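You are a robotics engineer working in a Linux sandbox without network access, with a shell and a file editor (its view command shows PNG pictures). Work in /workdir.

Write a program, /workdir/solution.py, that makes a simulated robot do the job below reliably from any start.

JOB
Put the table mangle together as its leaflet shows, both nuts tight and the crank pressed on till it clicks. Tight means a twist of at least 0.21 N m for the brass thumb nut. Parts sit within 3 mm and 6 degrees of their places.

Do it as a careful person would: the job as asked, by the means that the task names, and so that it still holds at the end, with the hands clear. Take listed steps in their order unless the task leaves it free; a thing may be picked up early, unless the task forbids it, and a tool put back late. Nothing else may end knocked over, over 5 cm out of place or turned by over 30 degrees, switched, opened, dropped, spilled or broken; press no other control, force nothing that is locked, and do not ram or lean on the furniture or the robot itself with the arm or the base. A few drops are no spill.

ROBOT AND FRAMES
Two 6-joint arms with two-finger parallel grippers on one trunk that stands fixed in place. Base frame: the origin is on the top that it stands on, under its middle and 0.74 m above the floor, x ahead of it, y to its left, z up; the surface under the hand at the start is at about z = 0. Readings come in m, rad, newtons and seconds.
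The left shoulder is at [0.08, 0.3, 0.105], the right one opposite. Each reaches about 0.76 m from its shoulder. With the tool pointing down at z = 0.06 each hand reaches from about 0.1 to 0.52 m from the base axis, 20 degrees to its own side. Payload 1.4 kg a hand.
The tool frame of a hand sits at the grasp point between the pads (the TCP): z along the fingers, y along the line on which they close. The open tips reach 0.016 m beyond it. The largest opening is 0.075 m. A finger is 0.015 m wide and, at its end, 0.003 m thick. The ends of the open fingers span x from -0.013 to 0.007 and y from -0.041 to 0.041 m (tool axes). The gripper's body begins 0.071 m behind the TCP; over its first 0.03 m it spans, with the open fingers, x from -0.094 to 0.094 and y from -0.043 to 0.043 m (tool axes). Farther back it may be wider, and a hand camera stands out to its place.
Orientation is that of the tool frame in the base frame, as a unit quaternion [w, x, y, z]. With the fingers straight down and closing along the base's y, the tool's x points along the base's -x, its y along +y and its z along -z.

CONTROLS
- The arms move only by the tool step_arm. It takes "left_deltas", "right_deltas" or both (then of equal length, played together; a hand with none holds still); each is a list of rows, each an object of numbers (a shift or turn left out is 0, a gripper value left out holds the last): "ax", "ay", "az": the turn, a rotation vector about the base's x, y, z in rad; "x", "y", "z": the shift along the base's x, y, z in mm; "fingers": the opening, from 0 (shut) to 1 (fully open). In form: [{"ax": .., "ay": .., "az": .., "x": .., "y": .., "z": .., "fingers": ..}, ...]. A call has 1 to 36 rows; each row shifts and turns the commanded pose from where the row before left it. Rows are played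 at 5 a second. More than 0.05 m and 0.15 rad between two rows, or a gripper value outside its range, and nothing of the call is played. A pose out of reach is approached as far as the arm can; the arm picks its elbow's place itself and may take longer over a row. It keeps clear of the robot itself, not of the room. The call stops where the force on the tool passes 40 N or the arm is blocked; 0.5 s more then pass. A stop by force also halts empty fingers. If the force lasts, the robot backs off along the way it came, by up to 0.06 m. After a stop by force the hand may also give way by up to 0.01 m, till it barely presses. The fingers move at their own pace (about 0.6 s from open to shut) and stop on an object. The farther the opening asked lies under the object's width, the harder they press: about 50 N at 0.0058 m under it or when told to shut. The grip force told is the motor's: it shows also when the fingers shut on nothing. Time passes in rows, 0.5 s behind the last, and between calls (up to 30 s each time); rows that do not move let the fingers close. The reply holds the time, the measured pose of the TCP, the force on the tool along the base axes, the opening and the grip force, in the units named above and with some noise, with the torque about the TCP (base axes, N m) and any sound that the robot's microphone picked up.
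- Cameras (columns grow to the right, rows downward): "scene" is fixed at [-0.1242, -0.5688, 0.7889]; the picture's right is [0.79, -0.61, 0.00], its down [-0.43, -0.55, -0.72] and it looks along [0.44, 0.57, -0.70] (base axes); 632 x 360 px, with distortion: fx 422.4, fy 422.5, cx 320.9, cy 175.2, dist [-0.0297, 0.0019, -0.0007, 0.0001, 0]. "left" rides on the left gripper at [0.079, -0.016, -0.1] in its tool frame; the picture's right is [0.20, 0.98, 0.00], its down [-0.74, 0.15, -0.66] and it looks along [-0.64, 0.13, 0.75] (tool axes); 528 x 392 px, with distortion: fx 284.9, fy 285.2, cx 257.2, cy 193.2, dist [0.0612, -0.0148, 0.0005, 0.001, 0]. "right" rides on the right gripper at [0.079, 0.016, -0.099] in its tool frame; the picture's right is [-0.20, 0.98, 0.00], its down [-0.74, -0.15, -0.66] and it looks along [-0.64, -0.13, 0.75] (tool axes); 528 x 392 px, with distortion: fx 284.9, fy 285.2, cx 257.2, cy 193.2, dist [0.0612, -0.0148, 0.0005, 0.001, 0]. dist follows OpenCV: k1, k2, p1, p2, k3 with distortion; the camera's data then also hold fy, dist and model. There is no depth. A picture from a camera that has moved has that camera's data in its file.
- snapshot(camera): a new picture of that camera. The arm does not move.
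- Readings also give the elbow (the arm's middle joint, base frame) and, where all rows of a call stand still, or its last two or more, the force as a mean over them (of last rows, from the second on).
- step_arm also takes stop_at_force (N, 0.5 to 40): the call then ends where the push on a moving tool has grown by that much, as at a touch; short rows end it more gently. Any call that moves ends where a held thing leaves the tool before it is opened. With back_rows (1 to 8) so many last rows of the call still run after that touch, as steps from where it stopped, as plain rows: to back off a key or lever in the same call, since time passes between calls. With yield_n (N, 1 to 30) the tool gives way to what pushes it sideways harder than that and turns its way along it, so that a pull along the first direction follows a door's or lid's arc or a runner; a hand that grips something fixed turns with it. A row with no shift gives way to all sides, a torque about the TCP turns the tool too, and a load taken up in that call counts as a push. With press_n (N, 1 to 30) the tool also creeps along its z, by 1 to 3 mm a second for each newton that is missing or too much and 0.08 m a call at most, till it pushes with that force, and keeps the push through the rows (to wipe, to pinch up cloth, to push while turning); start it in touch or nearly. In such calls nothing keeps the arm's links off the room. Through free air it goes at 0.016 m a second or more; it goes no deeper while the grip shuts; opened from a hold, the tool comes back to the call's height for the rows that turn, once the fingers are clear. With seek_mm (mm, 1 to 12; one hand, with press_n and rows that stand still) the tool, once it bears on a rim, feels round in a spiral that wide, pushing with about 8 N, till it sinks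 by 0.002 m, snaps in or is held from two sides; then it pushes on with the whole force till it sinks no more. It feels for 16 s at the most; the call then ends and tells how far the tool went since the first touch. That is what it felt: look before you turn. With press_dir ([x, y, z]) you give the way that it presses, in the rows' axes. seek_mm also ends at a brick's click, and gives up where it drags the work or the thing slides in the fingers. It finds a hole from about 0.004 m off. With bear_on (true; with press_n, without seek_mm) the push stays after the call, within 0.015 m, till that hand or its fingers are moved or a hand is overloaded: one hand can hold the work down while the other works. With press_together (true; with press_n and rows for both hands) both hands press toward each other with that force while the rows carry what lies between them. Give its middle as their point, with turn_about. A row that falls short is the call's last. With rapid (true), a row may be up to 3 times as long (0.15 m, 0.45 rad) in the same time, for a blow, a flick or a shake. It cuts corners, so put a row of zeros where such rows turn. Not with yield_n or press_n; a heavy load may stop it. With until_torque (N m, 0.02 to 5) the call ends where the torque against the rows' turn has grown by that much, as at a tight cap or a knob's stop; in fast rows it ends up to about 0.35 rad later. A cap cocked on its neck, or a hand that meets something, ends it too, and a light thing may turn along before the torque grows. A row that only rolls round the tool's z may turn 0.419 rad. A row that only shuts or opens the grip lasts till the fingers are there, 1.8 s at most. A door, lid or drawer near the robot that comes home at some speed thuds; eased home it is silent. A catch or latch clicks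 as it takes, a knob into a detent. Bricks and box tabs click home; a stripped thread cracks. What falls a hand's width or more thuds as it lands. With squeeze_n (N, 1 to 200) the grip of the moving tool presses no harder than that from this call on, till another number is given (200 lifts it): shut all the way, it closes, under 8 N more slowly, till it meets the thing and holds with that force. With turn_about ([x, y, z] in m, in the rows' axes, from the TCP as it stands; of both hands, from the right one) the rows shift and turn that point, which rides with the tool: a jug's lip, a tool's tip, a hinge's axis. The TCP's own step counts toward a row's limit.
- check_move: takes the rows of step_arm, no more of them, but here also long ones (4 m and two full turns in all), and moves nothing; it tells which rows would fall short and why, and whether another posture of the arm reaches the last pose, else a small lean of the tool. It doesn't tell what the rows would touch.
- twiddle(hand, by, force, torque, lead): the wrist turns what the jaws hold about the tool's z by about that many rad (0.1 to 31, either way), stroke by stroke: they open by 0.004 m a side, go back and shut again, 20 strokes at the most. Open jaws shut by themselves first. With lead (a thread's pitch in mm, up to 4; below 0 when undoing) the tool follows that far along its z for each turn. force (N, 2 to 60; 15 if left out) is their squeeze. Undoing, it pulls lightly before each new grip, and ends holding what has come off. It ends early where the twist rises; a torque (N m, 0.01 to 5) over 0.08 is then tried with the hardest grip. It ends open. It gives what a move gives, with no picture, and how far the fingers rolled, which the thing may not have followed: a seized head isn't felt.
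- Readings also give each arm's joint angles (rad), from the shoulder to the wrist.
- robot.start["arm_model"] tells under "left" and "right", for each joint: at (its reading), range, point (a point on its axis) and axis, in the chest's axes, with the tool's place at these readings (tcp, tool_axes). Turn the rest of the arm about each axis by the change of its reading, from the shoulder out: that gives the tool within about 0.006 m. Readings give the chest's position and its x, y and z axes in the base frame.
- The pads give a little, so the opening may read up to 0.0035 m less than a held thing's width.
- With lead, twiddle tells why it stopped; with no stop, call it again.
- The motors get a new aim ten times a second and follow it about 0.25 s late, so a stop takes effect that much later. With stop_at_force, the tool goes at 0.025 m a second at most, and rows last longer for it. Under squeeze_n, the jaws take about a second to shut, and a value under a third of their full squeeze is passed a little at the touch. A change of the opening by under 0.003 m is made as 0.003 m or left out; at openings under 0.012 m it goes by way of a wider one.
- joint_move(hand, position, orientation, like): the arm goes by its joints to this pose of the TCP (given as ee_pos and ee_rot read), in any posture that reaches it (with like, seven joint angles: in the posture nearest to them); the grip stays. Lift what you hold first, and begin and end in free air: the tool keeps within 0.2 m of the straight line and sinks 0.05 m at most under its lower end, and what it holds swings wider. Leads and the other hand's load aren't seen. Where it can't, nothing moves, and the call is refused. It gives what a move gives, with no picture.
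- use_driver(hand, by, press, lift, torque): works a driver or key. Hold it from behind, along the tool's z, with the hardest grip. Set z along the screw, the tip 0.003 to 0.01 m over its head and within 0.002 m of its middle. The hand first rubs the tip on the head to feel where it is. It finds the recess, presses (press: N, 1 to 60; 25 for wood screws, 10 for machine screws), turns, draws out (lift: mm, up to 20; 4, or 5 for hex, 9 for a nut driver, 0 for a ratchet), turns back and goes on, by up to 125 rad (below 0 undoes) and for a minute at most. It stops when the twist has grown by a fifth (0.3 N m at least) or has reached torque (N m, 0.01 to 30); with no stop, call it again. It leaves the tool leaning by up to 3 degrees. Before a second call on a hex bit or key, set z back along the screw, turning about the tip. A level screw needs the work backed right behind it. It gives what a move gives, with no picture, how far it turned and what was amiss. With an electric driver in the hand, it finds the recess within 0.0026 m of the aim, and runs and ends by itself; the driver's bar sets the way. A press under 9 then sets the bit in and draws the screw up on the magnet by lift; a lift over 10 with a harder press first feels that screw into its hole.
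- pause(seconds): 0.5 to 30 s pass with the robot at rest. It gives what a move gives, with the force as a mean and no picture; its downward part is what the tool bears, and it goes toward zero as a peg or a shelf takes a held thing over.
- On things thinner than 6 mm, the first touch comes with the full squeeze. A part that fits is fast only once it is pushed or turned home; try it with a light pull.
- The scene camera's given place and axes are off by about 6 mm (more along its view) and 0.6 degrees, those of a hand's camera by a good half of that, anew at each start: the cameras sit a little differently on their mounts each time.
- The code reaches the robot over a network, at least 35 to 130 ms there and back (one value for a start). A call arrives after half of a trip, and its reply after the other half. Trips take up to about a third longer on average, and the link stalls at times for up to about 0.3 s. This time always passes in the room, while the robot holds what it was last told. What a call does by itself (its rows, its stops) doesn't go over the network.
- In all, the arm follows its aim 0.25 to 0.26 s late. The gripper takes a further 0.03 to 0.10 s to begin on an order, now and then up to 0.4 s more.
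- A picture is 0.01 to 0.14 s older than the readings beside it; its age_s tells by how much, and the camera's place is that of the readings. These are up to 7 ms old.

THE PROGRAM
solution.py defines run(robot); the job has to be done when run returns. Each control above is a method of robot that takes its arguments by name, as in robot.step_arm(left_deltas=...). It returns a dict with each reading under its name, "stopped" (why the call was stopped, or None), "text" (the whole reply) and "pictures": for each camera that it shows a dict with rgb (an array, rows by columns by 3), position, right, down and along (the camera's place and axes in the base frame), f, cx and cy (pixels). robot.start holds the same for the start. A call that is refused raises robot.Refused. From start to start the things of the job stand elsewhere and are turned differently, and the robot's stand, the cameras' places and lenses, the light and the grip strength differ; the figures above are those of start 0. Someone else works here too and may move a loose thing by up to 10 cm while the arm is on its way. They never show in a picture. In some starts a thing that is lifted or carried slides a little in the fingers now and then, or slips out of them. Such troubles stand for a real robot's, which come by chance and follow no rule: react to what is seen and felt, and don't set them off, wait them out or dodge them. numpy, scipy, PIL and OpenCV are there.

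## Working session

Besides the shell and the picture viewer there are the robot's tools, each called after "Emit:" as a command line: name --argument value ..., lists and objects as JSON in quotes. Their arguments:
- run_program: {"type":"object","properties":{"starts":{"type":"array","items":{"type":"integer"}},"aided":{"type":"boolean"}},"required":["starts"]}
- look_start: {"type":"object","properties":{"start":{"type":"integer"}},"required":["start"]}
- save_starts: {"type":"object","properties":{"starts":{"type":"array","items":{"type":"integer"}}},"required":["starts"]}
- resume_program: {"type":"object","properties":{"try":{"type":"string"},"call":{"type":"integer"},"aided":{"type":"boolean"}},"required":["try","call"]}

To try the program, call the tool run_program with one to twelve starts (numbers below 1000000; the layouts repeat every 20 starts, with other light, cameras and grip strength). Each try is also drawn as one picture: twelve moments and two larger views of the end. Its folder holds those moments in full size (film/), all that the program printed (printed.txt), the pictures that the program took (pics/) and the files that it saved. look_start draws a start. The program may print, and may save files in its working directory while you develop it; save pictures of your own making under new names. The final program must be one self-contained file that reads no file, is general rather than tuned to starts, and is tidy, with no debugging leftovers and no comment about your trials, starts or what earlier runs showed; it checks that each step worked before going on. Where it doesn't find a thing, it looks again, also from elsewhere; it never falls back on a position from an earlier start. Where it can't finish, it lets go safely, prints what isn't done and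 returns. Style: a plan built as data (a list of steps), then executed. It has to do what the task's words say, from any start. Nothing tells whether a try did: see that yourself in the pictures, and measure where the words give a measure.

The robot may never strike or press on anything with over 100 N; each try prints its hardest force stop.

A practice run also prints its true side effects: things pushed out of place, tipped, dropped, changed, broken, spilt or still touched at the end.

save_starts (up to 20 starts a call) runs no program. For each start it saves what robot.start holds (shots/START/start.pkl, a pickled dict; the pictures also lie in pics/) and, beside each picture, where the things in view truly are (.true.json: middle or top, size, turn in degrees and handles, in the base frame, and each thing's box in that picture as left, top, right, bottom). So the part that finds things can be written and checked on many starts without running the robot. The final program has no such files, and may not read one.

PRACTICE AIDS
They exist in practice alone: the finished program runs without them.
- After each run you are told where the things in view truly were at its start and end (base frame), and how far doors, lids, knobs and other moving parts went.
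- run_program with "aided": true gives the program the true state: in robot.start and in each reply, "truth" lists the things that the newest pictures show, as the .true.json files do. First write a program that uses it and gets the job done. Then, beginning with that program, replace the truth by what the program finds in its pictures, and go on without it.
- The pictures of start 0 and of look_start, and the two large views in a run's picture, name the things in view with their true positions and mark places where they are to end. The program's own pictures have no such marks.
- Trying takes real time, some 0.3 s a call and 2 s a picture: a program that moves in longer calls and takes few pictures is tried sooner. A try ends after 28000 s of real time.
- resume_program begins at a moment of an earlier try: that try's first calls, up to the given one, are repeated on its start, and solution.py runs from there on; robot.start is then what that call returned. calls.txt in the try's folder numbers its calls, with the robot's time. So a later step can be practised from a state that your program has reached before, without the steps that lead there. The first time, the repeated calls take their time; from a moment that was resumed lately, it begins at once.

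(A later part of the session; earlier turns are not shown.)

```bash
cd /workdir && cat src/10_geometry.py src/20_models.py
```

```text
import math
from collections import namedtuple
from contextlib import suppress
from dataclasses import dataclass
from functools import cached_property, lru_cache

import cv2
import numpy as np
from scipy.spatial import ConvexHull, cKDTree
from scipy.spatial.distance import cdist
from scipy.spatial.transform import Rotation

# ----------------------------------------------------------------------------
# Poses (4 x 4 matrices; lengths in mm, angles in rad)
# ----------------------------------------------------------------------------

DEG = math.pi / 180
X, Y, Z = np.eye(3)


def unit(v):
    v = np.asarray(v, float)
    return v / np.maximum(np.linalg.norm(v, axis=-1, keepdims=True), 1e-12)


def shift(x=0.0, y=0.0, z=0.0):
    pose = np.eye(4)
    pose[:3, 3] = x, y, z
    return pose


def turn(axis, angle=1.0):
    pose = np.eye(4)
    pose[:3, :3] = cv2.Rodrigues(np.asarray(axis, float) * angle)[0]
    return pose


def motion(v):
    """The pose of a shift v[:3] and a rotation vector v[3:]."""
    pose = turn(v[3:6])
    pose[:3, 3] = v[:3]
    return pose


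def as_motion(pose):
    return np.r_[pose[:3, 3], Rotation.from_matrix(pose[:3, :3]).as_rotvec()]


def inverse(pose):
    back = np.eye(4)
    back[:3, :3] = pose[:3, :3].T
    back[:3, 3] = -pose[:3, :3].T @ pose[:3, 3]
    return back


def apply(pose, points):
    """Points carried by a pose, or by each pose of a stack."""
    if pose.ndim > 2:
        return np.asarray(points, float) @ pose[..., :3, :3].swapaxes(-1, -2) + pose[..., None, :3, 3]
    return np.asarray(points, float) @ pose[:3, :3].T + pose[:3, 3]


def apart(a, b):
    """Distance and angle between two poses."""
    cosine = ((a[:3, :3] * b[:3, :3]).sum() - 1) / 2
    return np.linalg.norm(a[:3, 3] - b[:3, 3]), math.acos(min(1.0, max(-1.0, cosine)))


def blend(a, b, part):
    step = as_motion(inverse(a) @ b)
    return a @ motion(step * part)


def heading(pose):
    return math.atan2(pose[1, 0], pose[0, 0])


def wrap(angle, period=2 * math.pi):
    return (angle + period / 2) % period - period / 2


def spread(low, high, spacing):
    """Evenly spaced values from low to high, no farther apart than spacing."""
    return np.linspace(low, high, int(math.ceil(abs(high - low) / spacing)) + 1)


def thinned(points, spacing):
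    return points[np.unique(np.round(points / spacing), axis=0, return_index=True)[1]]


def across(axis):
    """Two unit vectors at right angles to an axis and to each other."""
    u = unit(np.cross(axis, X if abs(axis[0]) < 0.8 else Y))
    return u, np.cross(axis, u)


# ----------------------------------------------------------------------------
# Solids made of convex pieces
# ----------------------------------------------------------------------------

SKIN = 0.12


class Hull:
    """A convex polyhedron; a blended one has no edges that show."""

    def __init__(self, corners, colour, blended=False):
        self.corners, self.colour, self.blended = np.array(corners, float), colour, blended
        planes = []
        for plane in ConvexHull(self.corners).equations:
            if not any(np.abs(plane - known).max() < 1e-4 for known in planes):
                planes.append(plane)
        self.planes = np.array(planes)

    def moved(self, pose):
        return Hull(apply(pose, self.corners), self.colour, self.blended)

    def distance(self, points):
        return (points @ self.planes[:, :3].T + self.planes[:, 3]).max(-1)

    def entry(self, eye, rays):
        """Where each ray enters the piece (inf: nowhere)."""
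        rate = rays @ self.planes[:, :3].T
        height = self.planes[:, :3] @ eye + self.planes[:, 3] + SKIN
        reach = -height / np.where(np.abs(rate) < 1e-9, 1e-9, rate)
        near = np.where(rate < 0, reach, -np.inf).max(1)
        far = np.where(rate >= 0, reach, np.inf).min(1)
        return np.where((near < far) & (near > 0), near, np.inf)

    def creases(self, spacing):
        """Points on the edges and the edges' directions."""
        on = np.abs(self.corners @ self.planes[:, :3].T + self.planes[:, 3]) < 1e-3
        points, tangents = [], []
        for i, j in zip(*np.triu_indices(len(self.corners), 1)):
            side = self.corners[j] - self.corners[i]
            if (on[i] & on[j]).sum() >= 2 and np.linalg.norm(side) > 1.5:
                count = max(1, int(np.linalg.norm(side) / spacing))
                points.append(self.corners[i] + np.outer((np.arange(count) + 0.5) / count, side))
                tangents.append(np.tile(unit(side), (count, 1)))
        return np.vstack(points), np.vstack(tangents)

    def surface(self, spacing):
        points = [self.creases(spacing)[0], self.corners]
        for plane in self.planes:
            face = self.corners[np.abs(self.corners @ plane[:3] + plane[3]) < 1e-3]
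            axes = np.array(across(plane[:3]))
            spans = [spread(side.min(), side.max(), spacing) for side in axes @ face.T]
            grid = np.stack(np.meshgrid(*spans), -1).reshape(-1, 2) @ axes - plane[3] * plane[:3]
            points.append(grid[self.distance(grid) < 0.01])
        return np.vstack(points)


class Rod:
    """A round bar from a to b; a blended one has no rims that show."""

    def __init__(self, a, b, radius, colour, blended=False):
        self.a, self.b = np.array(a, float), np.array(b, float)
        self.radius, self.colour, self.blended = radius, colour, blended
        self.length = np.linalg.norm(self.b - self.a)
        self.axis = (self.b - self.a) / self.length
        u, v = across(self.axis)
        self.corners = np.array([end + radius * (i * u + j * v) for end in (self.a, self.b)
                                 for i in (-1, 1) for j in (-1, 1)])

    def moved(self, pose):
        return Rod(apply(pose, self.a), apply(pose, self.b), self.radius, self.colour, self.blended)

    def distance(self, points):
        along = (points - self.a) @ self.axis
        radial = np.linalg.norm(points - self.a - along[..., None] * self.axis, axis=-1)
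        return np.maximum(radial - self.radius, np.abs(along - self.length / 2) - self.length / 2)

    def entry(self, eye, rays):
        start, rate = (eye - self.a) @ self.axis, rays @ self.axis
        offset, flat = eye - self.a - start * self.axis, rays - np.outer(rate, self.axis)
        a, b = (flat * flat).sum(1) + 1e-12, flat @ offset
        square = b * b - a * (offset @ offset - (self.radius - SKIN) ** 2)
        root = np.sqrt(np.maximum(square, 0))
        rate = np.where(np.abs(rate) < 1e-9, 1e-9, rate)
        ends = (SKIN - start) / rate, (self.length - SKIN - start) / rate
        near = np.maximum((-b - root) / a, np.minimum(*ends))
        far = np.minimum((-b + root) / a, np.maximum(*ends))
        return np.where((square > 0) & (near < far) & (near > 0), near, np.inf)

    def creases(self, spacing):
        rims = [circle(end, self.axis, self.radius, spacing) for end in (self.a, self.b)]
        return np.vstack([rim[0] for rim in rims]), np.vstack([rim[1] for rim in rims])

    def surface(self, spacing):
        rings = [(self.a + self.axis * along, self.radius) for along in spread(0, self.length, spacing)]
        rings += [(end, radius) for end in (self.a, self.b) for radius in np.arange(0.1, self.radius, spacing)]
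        return np.vstack([circle(centre, self.axis, radius, spacing)[0] for centre, radius in rings])

    def outline(self, eye, spacing):
        """Points on the two lines where the bar turns away from the eye."""
        offset = eye - self.a - ((eye - self.a) @ self.axis) * self.axis
        cosine = self.radius / max(np.linalg.norm(offset), 1e-6)
        if cosine > 0.9:
            return np.zeros((0, 3))
        toward, side = unit(offset), np.cross(self.axis, unit(offset))
        count = max(2, int(self.length / spacing))
        line = self.a + np.outer((np.arange(count) + 0.5) / count, self.b - self.a)
        sine = math.sqrt(1 - cosine ** 2)
        return np.vstack([line + self.radius * (cosine * toward + s * sine * side) for s in (-1, 1)])


def circle(centre, axis, radius, spacing):
    u, v = across(axis)
    angles = np.linspace(0, 2 * math.pi, max(14, int(2 * math.pi * radius / spacing)), endpoint=False)
    cos, sin = np.cos(angles)[:, None], np.sin(angles)[:, None]
    return centre + radius * (cos * u + sin * v), cos * v - sin * u


def box(xs, ys, zs, colour, blended=False):
    return Hull([(x, y, z) for x in xs for y in ys for z in zs], colour, blended)


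def prism(profile, ys, colour):
    """A profile in x and z, drawn out along y."""
    return Hull([(x, y, z) for x, z in profile for y in ys], colour)


def bore(centre, axis, radius):
    """The mouth of a hole, as a dark disc that lies in the face."""
    centre, axis = np.array(centre, float), np.array(axis, float)
    return Rod(centre - 0.5 * axis, centre + 0.05 * axis, radius, "hole")


class Solid:
    """A rigid thing: its pieces, and points on the edges that can show in a picture."""

    def __init__(self, pieces, spacing):
        self.pieces, self.spacing = pieces, spacing
        self.colours = np.array([piece.colour for piece in pieces] + [""])
        self.blended = np.array([piece.blended for piece in pieces])
        self.corners = np.vstack([piece.corners for piece in pieces])
        self.middles = np.array([piece.corners.mean(0) for piece in pieces])
        self.radii = np.array([np.linalg.norm(piece.corners - middle, axis=1).max()
                               for piece, middle in zip(pieces, self.middles)])
        found = [self._open_creases(index) for index in range(len(pieces))]
        self.points, self.tangents, self.owners = (np.concatenate(part) for part in zip(*found))

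    def _open_creases(self, index):
        """A piece's edges without those that are buried or lie in a flat face."""
        piece = self.pieces[index]
        points, tangents = piece.creases(self.spacing)
        if piece.blended:
            keep = np.zeros(len(points), bool)
        elif piece.colour == "hole":
            keep = (points - piece.a) @ piece.axis > piece.length / 2
        else:
            u = unit(np.cross(tangents, (0.31, 0.57, 0.76)))
            v = np.cross(tangents, u)
            ring = np.stack([points + 0.3 * (math.cos(a) * u + math.sin(a) * v)
                             for a in np.linspace(0.1, 0.1 + 2 * math.pi, 24, endpoint=False)], 1)
            filled = (self.distance(ring) < 0.02).mean(1)
            keep = (filled < 0.8) & (np.abs(filled - 0.5) > 0.14)
        return points[keep], tangents[keep], np.full(keep.sum(), index)

    @cached_property
    def surface(self):
        return thinned(np.vstack([piece.surface(2.5) for piece in self.pieces]), 1.8)

    @cached_property
    def marks(self):
        """A few points, far apart, that stand for the whole."""
        marks = [self.points[0]]
        for _ in range(23):
            marks.append(self.points[cdist(self.points, marks).min(1).argmax()])
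        return np.array(marks)

    def distance(self, points):
        return np.min([piece.distance(points) for piece in self.pieces], 0)

    def cast(self, eye, rays):
        """For unit rays: how far to the first piece, and which it is (-1: none)."""
        depth, which = np.full(len(rays), np.inf), np.full(len(rays), -1)
        offsets = self.middles - eye
        passing = (offsets ** 2).sum(1) - (rays @ offsets.T) ** 2 < self.radii ** 2
        for index in np.flatnonzero(passing.any(0)):
            rows = np.flatnonzero(passing[:, index])
            entry = self.pieces[index].entry(eye, rays[rows])
            nearer = entry < depth[rows]
            depth[rows[nearer]], which[rows[nearer]] = entry[nearer], index
        return depth, which

    def edges(self, eye):
        """Points, directions and pieces of all edges and outlines, seen or hidden."""
        found = [(self.points, self.tangents, self.owners)]
        for index, piece in enumerate(self.pieces):
            if isinstance(piece, Rod) and piece.length > 2:
                line = piece.outline(eye, self.spacing)
                found.append((line, np.tile(piece.axis, (len(line), 1)), np.full(len(line), index)))
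        return (np.concatenate(part) for part in zip(*found))


# ----------------------------------------------------------------------------
# The mangle. The frame's origin is under its middle, y runs along the rollers
# to the left, x from the front board to the rear one.
# ----------------------------------------------------------------------------

POST_Y, POST_TOP, STUD_X, STUD_TOP, PILLAR_TOP = 124.0, 122.6, 22.5, 182.0, 155.0
PIN_X, PIN_Y, SHELF_TOP, PIN_TOP = 48.0, 75.0, 66.6, 79.5
BASE_TOP = 14.0
HANDLE = np.array([62.0, -53, 0])
BOTH = (-1, 1)


def frame_solid():
    top, bead = BASE_TOP, 6.5
    a, b = 77.7 - bead, 145.1 - bead
    pieces = [box((-a, a), (-b, b), (0, top), "green", True)]
    for s in BOTH:
        pieces += [Rod((s * a, -b, 8.9), (s * a, b, 8.9), bead, "green", True),
                   Rod((-a, s * b, 8.9), (a, s * b, 8.9), bead, "green", True),
                   box((-14.5, 14.5), (s * 112.3, s * 135.6), (top, 49), "green"),
                   Rod((-s * STUD_X, s * POST_Y, PILLAR_TOP), (-s * STUD_X, s * POST_Y, STUD_TOP), 2.7, "steel")]
        for t in BOTH:
            pillar, pin = np.array([t * STUD_X, s * POST_Y, 0]), np.array([t * PIN_X, s * PIN_Y, 0])
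            pieces += [box((t * 14.5, t * 30.5), (s * 112.3, s * 135.6), (top, POST_TOP), "green"),
                       box((t * 6.7, t * 14.5), (s * 112.3, s * 115.4), (49, POST_TOP), "green"),
                       box((t * 6.7, t * 14.5), (s * 132.5, s * 135.6), (49, POST_TOP), "green"),
                       prism([(t * 30.5, top), (t * 56, top), (t * 30.5, 47)], (s * 112.3, s * 135.6), "green"),
                       Rod(pillar + POST_TOP * Z, pillar + PILLAR_TOP * Z, 6.1, "steel"),
                       box((t * 32.1, t * 71.7), (s * 66.25, s * 83.75), (62.5, SHELF_TOP), "green"),
                       Rod(pin + SHELF_TOP * Z, pin + (PIN_TOP - 2) * Z, 3.7, "steel", True),
                       Rod(pin + (PIN_TOP - 2) * Z, pin + PIN_TOP * Z, 2.9, "steel"),
                       Rod(pin + top * Z, pin + 62.5 * Z, 6.85, "green", True)]
    return Solid(pieces, 3.5)


def notched(plain, open_side, colour):
    """A slide block from its plain face to the face with the shaft's notch."""
    deep = math.copysign(6.3, open_side - plain)
    floor, knee = open_side - deep, open_side - 0.62 * deep
    pieces = [box((-13.5, 13.5), (-7.5, 7.5), (plain, floor), colour)]
    for t in BOTH:
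        pieces += [prism([(t * 13.5, floor), (t * 13.5, knee), (t * 4.7, knee), (t * 1.6, floor)], (-7.5, 7.5), colour),
                   prism([(t * 13.5, knee), (t * 13.5, open_side), (t * 6.3, open_side), (t * 4.7, knee)],
                         (-7.5, 7.5), colour)]
    return pieces


def roller_solid(colour, right_end, stub=()):
    return Solid([Rod(-110 * Y, 110 * Y, 22, colour), Rod(110 * Y, 140 * Y, 5.6, "steel"),
                  Rod(-110 * Y, -right_end * Y, 5.6, "steel"), *stub], 3)


def beam_solid():
    rib = Hull([(x, s * y, z) for x in (-6.8, 6.8) for s in BOTH for y, z in ((84, 10), (45, 32))], "green")
    holes = [bore((-s * STUD_X, s * POST_Y, 10), Z, 3.5) for s in BOTH]
    return Solid([box((-30, 30), (-138, 138), (0, 10), "green"), rib, *holes], 3)


def board_solid():
    holes = [bore((-4, s * PIN_Y, 8), Z, 4.5) for s in BOTH]
    return Solid([box((-25, 25), (-100, 100), (0, 8), "wood"), box((13.5, 25), (-60, 60), (8, 22), "wood"), *holes], 2.5)


def crank_solid():
    """The origin is the mouth of the bore, which opens toward y; the arm points along x."""
    handle = [Rod((62, -start, 0), (62, -end, 0), radius, "handle")
              for start, end, radius in ((24, 40, 7.4), (40, 66, 9.6), (66, 76, 8.2))]
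    return Solid([Rod(0 * Y, -24 * Y, 11, "green"), box((0, 68), (-16, -24), (-5.6, 5.6), "green"),
                  bore(0 * Y, Y, 4.6), *handle], 1.8)


def rest_solid():
    rails = [box((-58, 58), (s * 116, s * 128), (6, 26), "wood") for s in BOTH]
    lugs = [box((x - 4, x + 4), (s * 116, s * 128), (26, 36), "wood") for s in BOTH for x in (-49, -27, 27, 49)]
    return Solid([box((-62.5, 62.5), (-165, 165), (0, 6), "wood"), *rails, *lugs], 4)


FRAME, REST, BEAM, BOARD, CRANK = frame_solid(), rest_solid(), beam_solid(), board_solid(), crank_solid()
BEARING = Solid(notched(0, 24, "bronze"), 1.3)
BLOCK = Solid(notched(26.5, 0, "white") + [Rod(26.5 * Z, 35.8 * Z, 4.5, "white", True), Rod(35.8 * Z, 38 * Z, 3.1, "white")], 1.3)
SPRING = Solid([Rod(0.3 * Z, 25.7 * Z, 7.85, "red"), bore(25.7 * Z, Z, 5.5)], 1.3)
NUT = Solid([Rod(6 * Z, 16 * Z, 14, "brass"), Rod(0 * Z, 6 * Z, 7, "brass"), bore(16 * Z, Z, 3)], 1.5)
WOOD_ROLLER = roller_solid("wood", 140)
RUBBER_ROLLER = roller_solid("blue", 146, [Rod(-146 * Y, -162 * Y, 4, "steel")])
```

```bash
cd /workdir && cat src/30_vision.py src/35_table.py src/40_arm.py
```

```text
# ----------------------------------------------------------------------------
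# Pictures, and fitting solids to the edges in them
# ----------------------------------------------------------------------------

# hue from, hue to (degrees), saturation from, saturation to
COLOURS = {
    "green": (88, 175, 0.09, 2.0),
    "blue": (203, 235, 0.42, 2.0),
    "wood": (20, 58, 0.14, 0.78),
    "bronze": (6, 100, 0.20, 2.0),
    "handle": (6, 40, 0.28, 2.0),
    "brass": (28, 105, 0.28, 2.0),
    "metal": (12, 62, 0.52, 2.0),
    "red": (-18, 11, 0.45, 2.0),
    "white": (-180, 180, -1.0, 0.30),
    "steel": (-180, 180, -1.0, 0.45),
    "grey": (-180, 180, -1.0, 0.16),
}
NEUTRAL = ("white", "steel", "grey")
GRIPPER_TINT = np.array([1.03, 1.0, 0.97], np.float32)
PROFILE_STEP = 0.5
FEW_EDGES = 15

Edges = namedtuple("Edges", "points owners pixels normals inner outer")


def sample(image, pixels):
    pixels = pixels.astype(np.float32)
    return cv2.remap(image, pixels[..., 0], pixels[..., 1], cv2.INTER_LINEAR,
                     borderMode=cv2.BORDER_REPLICATE)


class Shot:
    """A picture freed of distortion and colour cast, and its camera's pose as read."""

    def __init__(self, picture, on_hand=True):
        self.focal = np.array([picture["f"], picture.get("fy", picture["f"])])
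        self.centre = np.array([picture["cx"], picture["cy"]])
        matrix = np.array([[self.focal[0], 0, self.centre[0]], [0, self.focal[1], self.centre[1]], [0, 0, 1]])
        rgb = np.asarray(picture["rgb"], np.float32)
        self.size = np.array(rgb.shape[1::-1])
        maps = cv2.initUndistortRectifyMap(matrix, np.array(picture.get("dist", np.zeros(5)), float), None,
                                           matrix, rgb.shape[1::-1], cv2.CV_32FC1)
        covered = (maps[0] >= 0) & (maps[0] <= self.size[0] - 1) & (maps[1] >= 0) & (maps[1] <= self.size[1] - 1)
        self.margin = cv2.distanceTransform(np.pad(covered, 1).astype(np.uint8), cv2.DIST_L2, 3)[1:-1, 1:-1]
        if on_hand:
            body = rgb[-22:, 200:-200].reshape(-1, 3).mean(0)
            rgb = rgb * np.clip(body.mean() * GRIPPER_TINT / body, 0.85, 1.18)
        self.rgb = np.clip(cv2.remap(rgb, *maps, cv2.INTER_CUBIC, borderMode=cv2.BORDER_REPLICATE), 0, 290)
        smooth = cv2.GaussianBlur(self.rgb, (0, 0), 0.6)
        red, green, blue = smooth[..., 0], smooth[..., 1], smooth[..., 2]
        self.tone = np.dstack([(red + 2 * green + blue) / 4, 0.7 * (red - green), 0.35 * (red + green) - 0.7 * blue])
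        self.hsv = cv2.cvtColor(cv2.GaussianBlur(self.rgb, (0, 0), 0.9) + 3, cv2.COLOR_RGB2HSV)
        self.masks = {}
        self.read = np.eye(4)
        axes = np.array([picture["right"], picture["down"], picture["along"]]).T
        self.read[:3, :3] = Rotation.from_matrix(axes).as_matrix()
        self.read[:3, 3] = 1000 * np.asarray(picture["position"])

    def mask(self, colour):
        """How well each pixel goes with a colour, from 0 to 1."""
        if colour == "cream":
            level = self.hsv[..., 2]
            around = cv2.medianBlur(np.clip(level, 1, 255).astype(np.uint8), 61)
            return self.mask("white") * np.clip((level / around - 1.04) / 0.14, 0, 1)
        if colour not in self.masks:
            low, high, pale, deep = COLOURS[colour]
            hue, saturation = self.hsv[..., 0], self.hsv[..., 1]
            off = np.abs((hue - (low + high) / 2 + 180) % 360 - 180) - (high - low) / 2
            fits = np.clip(0.5 + np.minimum(saturation - pale, deep - saturation) / 0.1, 0, 1)
            self.masks[colour] = fits if colour in NEUTRAL else fits * np.clip(0.5 - off / 8, 0, 1)
        return self.masks[colour]

    def project(self, points):
        return points[..., :2] / np.maximum(points[..., 2:], 1.0) * self.focal + self.centre

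    def rays(self, pixels):
        flat = (np.asarray(pixels, float) - self.centre) / self.focal
        return unit(np.concatenate([flat, np.ones(flat.shape[:-1] + (1,))], -1))

    def shows(self, points, border=4):
        pixels = np.clip(self.project(points), 0, self.size - 1).astype(int)
        return (points[..., 2] > 25) & (self.margin[pixels[..., 1], pixels[..., 0]] > border)


def cast_all(placed, rays):
    """Depth and colour of the first solid along rays from the camera."""
    depth, colour = np.full(len(rays), np.inf), np.full(len(rays), "", "U8")
    for solid, pose in placed:
        found, which = solid.cast(inverse(pose)[:3, 3], rays @ pose[:3, :3])
        nearer = found < depth
        depth[nearer], colour[nearer] = found[nearer], solid.colours[which[nearer]]
    return depth, colour


def unblocked(placed, points):
    """Which points, in the camera's frame, have no solid in front of them."""
    return cast_all(placed, unit(points))[0] > np.linalg.norm(points, axis=1) - 4


def visible_edges(shot, solid, pose, others=(), most=700, guard=2.5):
    """The edges of a solid that show, with the colours to be expected on their two sides."""
    points, tangents, owners = solid.edges(inverse(pose)[:3, 3])
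    seen = apply(pose, points)
    pixels = shot.project(seen)
    along = shot.project(seen + 0.1 * tangents @ pose[:3, :3].T) - pixels
    distance = np.linalg.norm(seen, axis=1)
    foreshortening = np.linalg.norm(along, axis=1) * distance / (0.1 * shot.focal[0])
    rows = np.flatnonzero(shot.shows(seen) & (foreshortening > 0.25))
    rows = rows[cast_all([(solid, pose)], unit(seen[rows]))[0] > distance[rows] - 0.4]
    normals = unit(along[rows][:, ::-1] * (1, -1))

    def beside(gap):
        return shot.rays(np.vstack([pixels[rows] - gap * normals, pixels[rows] + gap * normals]))

    if len(others) and len(rows):
        free = (cast_all(others, beside(guard))[0].reshape(2, -1) > distance[rows] - 1.0).all(0)
        rows, normals = rows[free], normals[free]
    if len(rows) > most:
        pick = np.random.default_rng(0).permutation(len(rows))[:most]
        rows, normals = rows[pick], normals[pick]
    inner, outer = cast_all([(solid, pose), *others], beside(1.8))[1].reshape(2, -1)
    real = (inner != outer) | ~solid.blended[owners[rows]]
    rows = rows[real]
    return Edges(points[rows], owners[rows], pixels[rows], normals[real], inner[real], outer[real])


def edge_profiles(shot, edges, reach):
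    """Along each edge's normal: how strong a step there is, and how well its colours suit."""
    offsets = np.arange(-reach - 2, reach + 2.01, PROFILE_STEP)
    line = edges.pixels[:, None] + offsets[:, None] * edges.normals[:, None]
    tangent = edges.normals[:, None, ::-1] * (1, -1)
    tone = sum(sample(shot.tone, line + side * tangent) for side in (-1.0, 0.0, 1.0)) / 3
    step = tone[:, 5:-3] - tone[:, 3:-5]
    strength = np.linalg.norm(step, axis=2)
    level = tone[:, 4:-4, 0]
    suits = np.ones_like(strength)
    for colour in set(edges.inner) | set(edges.outer):
        for own, other, sign in ((edges.inner, edges.outer, 1), (edges.outer, edges.inner, -1)):
            rows = np.flatnonzero(own == colour)
            if not len(rows) or colour == "":
                continue
            if colour == "hole":
                suits[rows] *= np.where(sign * step[rows, :, 0] > 0, 1.0, 0.2)
                continue
            member = sample(shot.mask(colour), line[rows])
            here, there = (member[:, :-8], member[:, 8:])[::sign]
            suits[rows] *= 0.12 + 0.88 * here
            differs = (other[rows] != colour) & (other[rows] != "hole")
            if colour not in NEUTRAL:
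                suits[rows[differs]] *= 1 - np.where(other[rows[differs], None] == "", 0.7, 0.3) * there[differs]
    salient = strength ** 2 / (strength ** 2 + (2.5 + 0.022 * level) ** 2)
    peaks = np.zeros_like(suits)
    middle, before, after = strength[:, 1:-1], strength[:, :-2], strength[:, 2:]
    dominant = np.sqrt(strength / (cv2.dilate(strength, np.ones((1, 15), np.uint8)) + 1e-6))
    peaks[:, 1:-1] = ((middle >= before) & (middle > after)) * (salient * suits * dominant)[:, 1:-1]
    places = np.tile(offsets[4:-4], (len(peaks), 1))
    places[:, 1:-1] += PROFILE_STEP * np.clip(0.5 * (after - before) / np.maximum(2 * middle - before - after, 1e-6), -1, 1)
    return places, peaks


def pick_peaks(places, peaks, expected, spread):
    """For each edge the place and the worth of the best step near where it is expected."""
    worth = peaks * np.exp(-0.5 * ((places - expected[:, None]) / spread) ** 2)
    rows, best = np.arange(len(peaks)), worth.argmax(1)
    return places[rows, best], peaks[rows, best] * (worth[rows, best] > 0.02)


Fit = namedtuple("Fit", "values information support count")


def fit_edges(shot, placing, covariance, others=(), start=None, rounds=4, most=700):
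    """Find the values for which placing(values), a list of (solid, pose in the camera), suits the picture.

    The values are expected round zero with the given covariance. The result tells how much the picture
    alone says about them, and which share of the edges in view were found where they belong.
    """
    size = len(covariance)
    prior = np.linalg.inv(covariance)
    values = np.zeros(size) if start is None else np.array(start, float)
    root = np.linalg.cholesky(covariance)
    generator = np.random.default_rng(1)
    information, support, count = np.zeros((size, size)), 0.0, 0
    for index in range(rounds):
        placed = placing(values)
        nudged = [placing(values + 1e-3 * root[:, k]) for k in range(size)]
        found, slopes = [], []
        for k, (solid, pose) in enumerate(placed):
            edges = visible_edges(shot, solid, pose, [*placed[:k], *placed[k + 1:], *others], most // len(placed))
            found.append(edges)
            slopes.append(np.stack([((shot.project(apply(near[k][1], edges.points)) - edges.pixels)
                                     * edges.normals).sum(1) / 1e-3 for near in nudged], 1))
        edges = Edges(*(np.concatenate(part) for part in zip(*found)))
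        count = len(edges.points)
        if count < 8:
            return Fit(values, np.zeros((size, size)), 0.0, count)
        slope = np.vstack(slopes) @ np.linalg.inv(root)
        scale = (1.0, 0.3)[index] if index < min(2, rounds - 2) else 0.0
        reach = int(np.clip(2.8 * scale * np.percentile(np.linalg.norm(slope @ root, axis=1), 80), 5, 60))
        places, peaks = edge_profiles(shot, edges, reach)
        change = np.zeros(size)
        if scale:
            change = search_peaks(peaks, reach, slope, scale * root, values, prior, generator)
        for spread in (2.5, 1.6, 1.1, 0.9) if index < rounds - 1 else (1.1, 0.9, 0.9):
            target, worth = pick_peaks(places, peaks, slope @ change, spread)
            weight = worth / (1 + ((target - slope @ change) / (0.55 * spread)) ** 2) ** 2
            information = slope.T @ (slope * weight[:, None]) / 0.7 ** 2
            change = np.linalg.solve(information + prior, slope.T @ (weight * target) / 0.7 ** 2 - prior @ values)
        support = float((worth * (np.abs(target - slope @ change) < 1.1)).mean())
        values = values + change
    return Fit(values, information, support, count)


def best_fit(shot, solid, pose, covariance, others, enough):
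    """Fit a solid's pose from several beginnings, till enough of its edges are found."""
    most, fits = 700 + 500 * (solid is FRAME), []
    for start in (None, *np.random.default_rng(0).multivariate_normal(np.zeros(6), covariance, 5)):
        fits.append(fit_edges(shot, lambda v: [(solid, pose @ motion(v))], covariance, others, start, most=most))
        if fits[-1].support > enough or fits[0].count < FEW_EDGES:
            break
    return max(fits, key=lambda fit: fit.support * (fit.count >= FEW_EDGES) * min(1, fit.count / (0.7 * fits[0].count + 1)))


def search_peaks(peaks, reach, slope, root, values, prior, generator):
    """Random search for the change of the values that lays most edges on steps."""
    rows = generator.permutation(len(peaks))[:260]
    peaks, slope = peaks[rows].astype(np.float32), slope[rows]
    changes = generator.normal(size=(1500, len(values))) @ root.T
    changes[0] = 0
    blur = max(1.2, reach / 9)
    for _ in range(7):
        half = int(2.5 * blur / PROFILE_STEP)
        bell = np.exp(-0.5 * (np.arange(-half, half + 1) * PROFILE_STEP / blur) ** 2).astype(np.float32)
        field = np.exp(cv2.dilate(np.log(peaks + 1e-3), np.ones((1, 3), np.uint8)))
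        field = np.minimum(cv2.filter2D(field, -1, bell[None] / 3, borderType=cv2.BORDER_CONSTANT), 1.0)
        field[:, [0, -1]] = field.mean() / 2
        columns = np.clip((changes @ slope.T + reach) / PROFILE_STEP + 0.5, 0, field.shape[1] - 1).astype(int)
        total = values + changes
        score = field[np.arange(len(rows)), columns].mean(1) - 0.004 * ((total @ prior) * total).sum(1)
        best = changes[np.argsort(-score)[:25]]
        root = root * 0.62
        changes = np.repeat(best, 30, 0) + generator.normal(size=(750, len(values))) @ root.T * 0.6
        changes[:25] = best
        blur = max(0.9, blur * 0.7)
    return best[0]


# ----------------------------------------------------------------------------
# The table top as a map
# ----------------------------------------------------------------------------

CELL = 10.0


class Ground:
    """Which cells of the table show its bare top in a picture of the whole scene."""

    xs, ys = np.arange(20, 621, CELL), np.arange(-640, 801, CELL)
    cells = np.stack(np.meshgrid(xs, ys, [0.0], indexing="ij"), -1)[:, :, 0]

    def __init__(self, shot):
        seen = apply(inverse(shot.read), self.cells)
        shown = shot.shows(seen)
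        colours = np.log(sample(cv2.GaussianBlur(shot.rgb, (0, 0), 0.8), shot.project(seen)) + 8)
        level = colours.mean(-1)
        features = np.dstack([(colours - level[..., None]) / 0.06, level / 0.4])
        some = features[shown][::7]
        usual = some[(cdist(some, some) < 0.7).sum(1).argmax()]
        self.bare = shown & (np.linalg.norm(features - usual, axis=2) < 1.3)
        self.room = CELL * cv2.distanceTransform(np.pad(self.bare, 1).astype(np.uint8), cv2.DIST_L2, 5)[1:-1, 1:-1]

    def flat_at(self, points):
        rows, columns = (np.clip(np.round((points[..., k] - line[0]) / CELL).astype(int), 0, len(line) - 1)
                         for k, line in enumerate((self.xs, self.ys)))
        return self.room[rows, columns] > 20

    def spots(self):
        """Points well inside the bare parts, some way apart."""
        order = np.argsort(-np.minimum(self.room, 60), axis=None, kind="stable")[:(self.room > 38).sum()]
        spots = [np.full(3, np.inf)]
        for point in self.cells.reshape(-1, 3)[order]:
            if 110 < point[0] < 540 and cdist([point], spots).min() > 55:
                spots.append(point)
        return np.array(spots)[1:]


def nearness(point, scatter):
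    """Weights for the cells that fall off with the distance from a point."""
    return np.exp(-0.5 * ((Ground.cells[..., :2] - point[:2]) ** 2).sum(-1) / scatter ** 2)


# ----------------------------------------------------------------------------
# The arm: kinematics and shape. Joints: base, shoulder, elbow, pitch, yaw, roll.
# ----------------------------------------------------------------------------

SIDE = {"left": 1, "right": -1}
UPPER, FORE, BEND = 264.0, math.hypot(245, 60), math.atan2(60, 245)
LINKS = np.array([(0, 0, 0), (20, 0, 105), (0, 0, UPPER), (-60, 0, 245), (0, 0, 74), (0, 0, 0), (44, 0, 166.4)])
AXES = (2, 1, 1, 1, 0, 2)
LOWEST = np.array([-2.58, -1.535, 0.035, -1.535, -1.535, -2.059])
HIGHEST = np.array([2.58, 2.059, 3.054, 1.535, 1.535, 2.059])
FULL_GAP, TIP = 75.0, 15.0


def arm_base(hand):
    return shift(60, 300 * SIDE[hand], 0)


def camera_mount(hand):
    mount = shift(79.2, -16 * SIDE[hand], -99.6)
    mount[:3, :3] = Rotation.from_euler("xyz", [-41.107, 0, 90 - 11.7 * SIDE[hand]], degrees=True).as_matrix()
    return mount


def link_poses(base, joints):
    """The poses of the six links and of the tool, for one set of joint angles or a stack of them."""
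    joints = np.asarray(joints, float)
    cos, sin = np.cos(joints), np.sin(joints)
    pose, poses = base, []
    for k, axis in enumerate(AXES):
        i, j = (axis + 1) % 3, (axis + 2) % 3
        step = np.tile(shift(*LINKS[k]), joints.shape[:-1] + (1, 1))
        step[..., i, i] = step[..., j, j] = cos[..., k]
        step[..., j, i], step[..., i, j] = sin[..., k], -sin[..., k]
        pose = pose @ step
        poses.append(pose)
    return poses + [pose @ shift(*LINKS[6])]


def solve_joints(base, tool):
    """Joint angles for a tool pose or a stack of them; nan where the arm is too short."""
    tool = inverse(base) @ tool
    wrist = tool[..., :3, 3] - tool[..., :3, :3] @ LINKS[6]
    swing = np.arctan2(wrist[..., 1], wrist[..., 0])
    cos, sin = np.cos(swing)[..., None], np.sin(swing)[..., None]
    out, side = cos * tool[..., 0, :] + sin * tool[..., 1, :], cos * tool[..., 1, :] - sin * tool[..., 0, :]
    pitch = np.arctan2(out[..., 2], tool[..., 2, 2]) % (2 * math.pi)
    far = np.hypot(wrist[..., 0], wrist[..., 1]) - LINKS[1, 0] - LINKS[4, 2] * np.sin(pitch)
    high = wrist[..., 2] - LINKS[1, 2] - LINKS[4, 2] * np.cos(pitch)
    cosine = (far ** 2 + high ** 2 - UPPER ** 2 - FORE ** 2) / (2 * UPPER * FORE)
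    elbow = np.arccos(np.where(np.abs(cosine) < 1, cosine, np.nan))
    shoulder = np.arctan2(far, high) - np.arctan2(FORE * np.sin(elbow), UPPER + FORE * np.cos(elbow))
    return np.stack([swing, shoulder, elbow + BEND, pitch - shoulder - elbow - BEND,
                     -np.arcsin(np.clip(side[..., 2], -1, 1)), np.arctan2(side[..., 0], side[..., 1])], -1)


def joint_room(joints):
    """How far the joints are from their limits, the stretched arm and the wrist's dead point."""
    room = np.minimum(joints - LOWEST, HIGHEST - joints).min(-1)
    room = np.minimum(room, np.minimum(joints[..., 2] - BEND - 0.3, 1.4 - np.abs(joints[..., 4])))
    return np.nan_to_num(room, nan=-9.0)


def finger_pieces(side, gap):
    def section(z, near, outer):
        part = (9.8 - z) / 66.8
        return [(x, y, z) for x in (near, -6 - 62 * part) for y in (-0.8 + 3.9 * part, outer)]

    tip = [(x, y, z) for x, z in ((7.9, 13.2), (-6, 9.8)) for y in (-0.8, 2.4)]
    knee, root = section(-13, 7.7, 7.2), section(-55.1, 7.9, 24.5)
    foot = [(x, y, -64) for x in (7.9, -68) for y in (4.1, 24.5)]
    return [Hull((np.array(corners) + gap / 2 * Y) * (1, side, 1), "grey") for corners in (tip + knee, knee + root + foot)]


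@lru_cache(maxsize=None)
def fingers_solid(gap):
    return Solid(finger_pieces(1, gap) + finger_pieces(-1, gap), 2.5)


OWN_PALM = Solid([box((-94, 12), (-75, 75), (-110, -62), "grey")], 50)
WRIST = Solid([box((-96, 12), (-45, 45), (-95, -62), "grey"), Rod((-44, 0, -95), (-44, 0, -200), 36, "grey"),
               Rod((-15, 0, -114), (100, 0, -108), 22, "grey")], 50)


def finger_balls():
    """Balls (x, y, z, radius) that fill the finger whose pad lies at y = 0."""
    balls = []
    for z, far, radius in ((13, -8, 2), (9.5, -11, 2), (5.5, -14, 2.3), (1, -17, 2.7), (-5, -22, 3.2), (-12, -28, 3.8),
                           (-21, -36, 5.5), (-32, -50, 8), (-45, -76, 10.5), (-59, -98, 13.5)):
        balls += [(x, radius, z, radius) for x in spread(far + radius, 8 - radius, 1.7 * radius)]
    return np.array(balls)


def ball_row(start, end, radius):
    count = int(np.linalg.norm(np.subtract(end, start)) / radius) + 2
    return [(*point, radius) for point in np.linspace(start, end, count)]


FINGER_BALLS = finger_balls()
LINK_BALLS = {
    1: np.array(ball_row((0, 0, 110), (0, 0, 215), 36) + [(0, 0, UPPER, 48)]),
    2: np.array(ball_row((-60, 0, 40), (-60, 0, 245), 33) + [(-55, 0, 30, 44)]),
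    3: np.array(ball_row((0, 0, 0), (-45, 0, 40), 36) + [(-66, 0, 74, 42)]),
    5: np.array(ball_row((0, 0, 0), (0, 0, 60), 36)),
}
BASE_BALLS = np.array(ball_row((0, 0, 20), (0, 0, 70), 44) + [(20, y, 105, 38) for y in (-14, 14)])


@lru_cache(maxsize=None)
def hand_balls(hand, gap):
    palm = [(x, y, -80, 13) for x in spread(-83, -1, 21) for y in spread(-31, 31, 23)]
    camera = camera_mount(hand)
    bracket = ball_row((-15, 0, -116), camera[:3, 3] - 14 * camera[:3, 2], 11) + [(*apply(camera, -12 * Z), 19)]
    fingers = [(FINGER_BALLS + (0, gap / 2, 0, 0)) * (1, s, 1, 1) for s in BOTH]
    return np.vstack([*fingers, palm, bracket])
```

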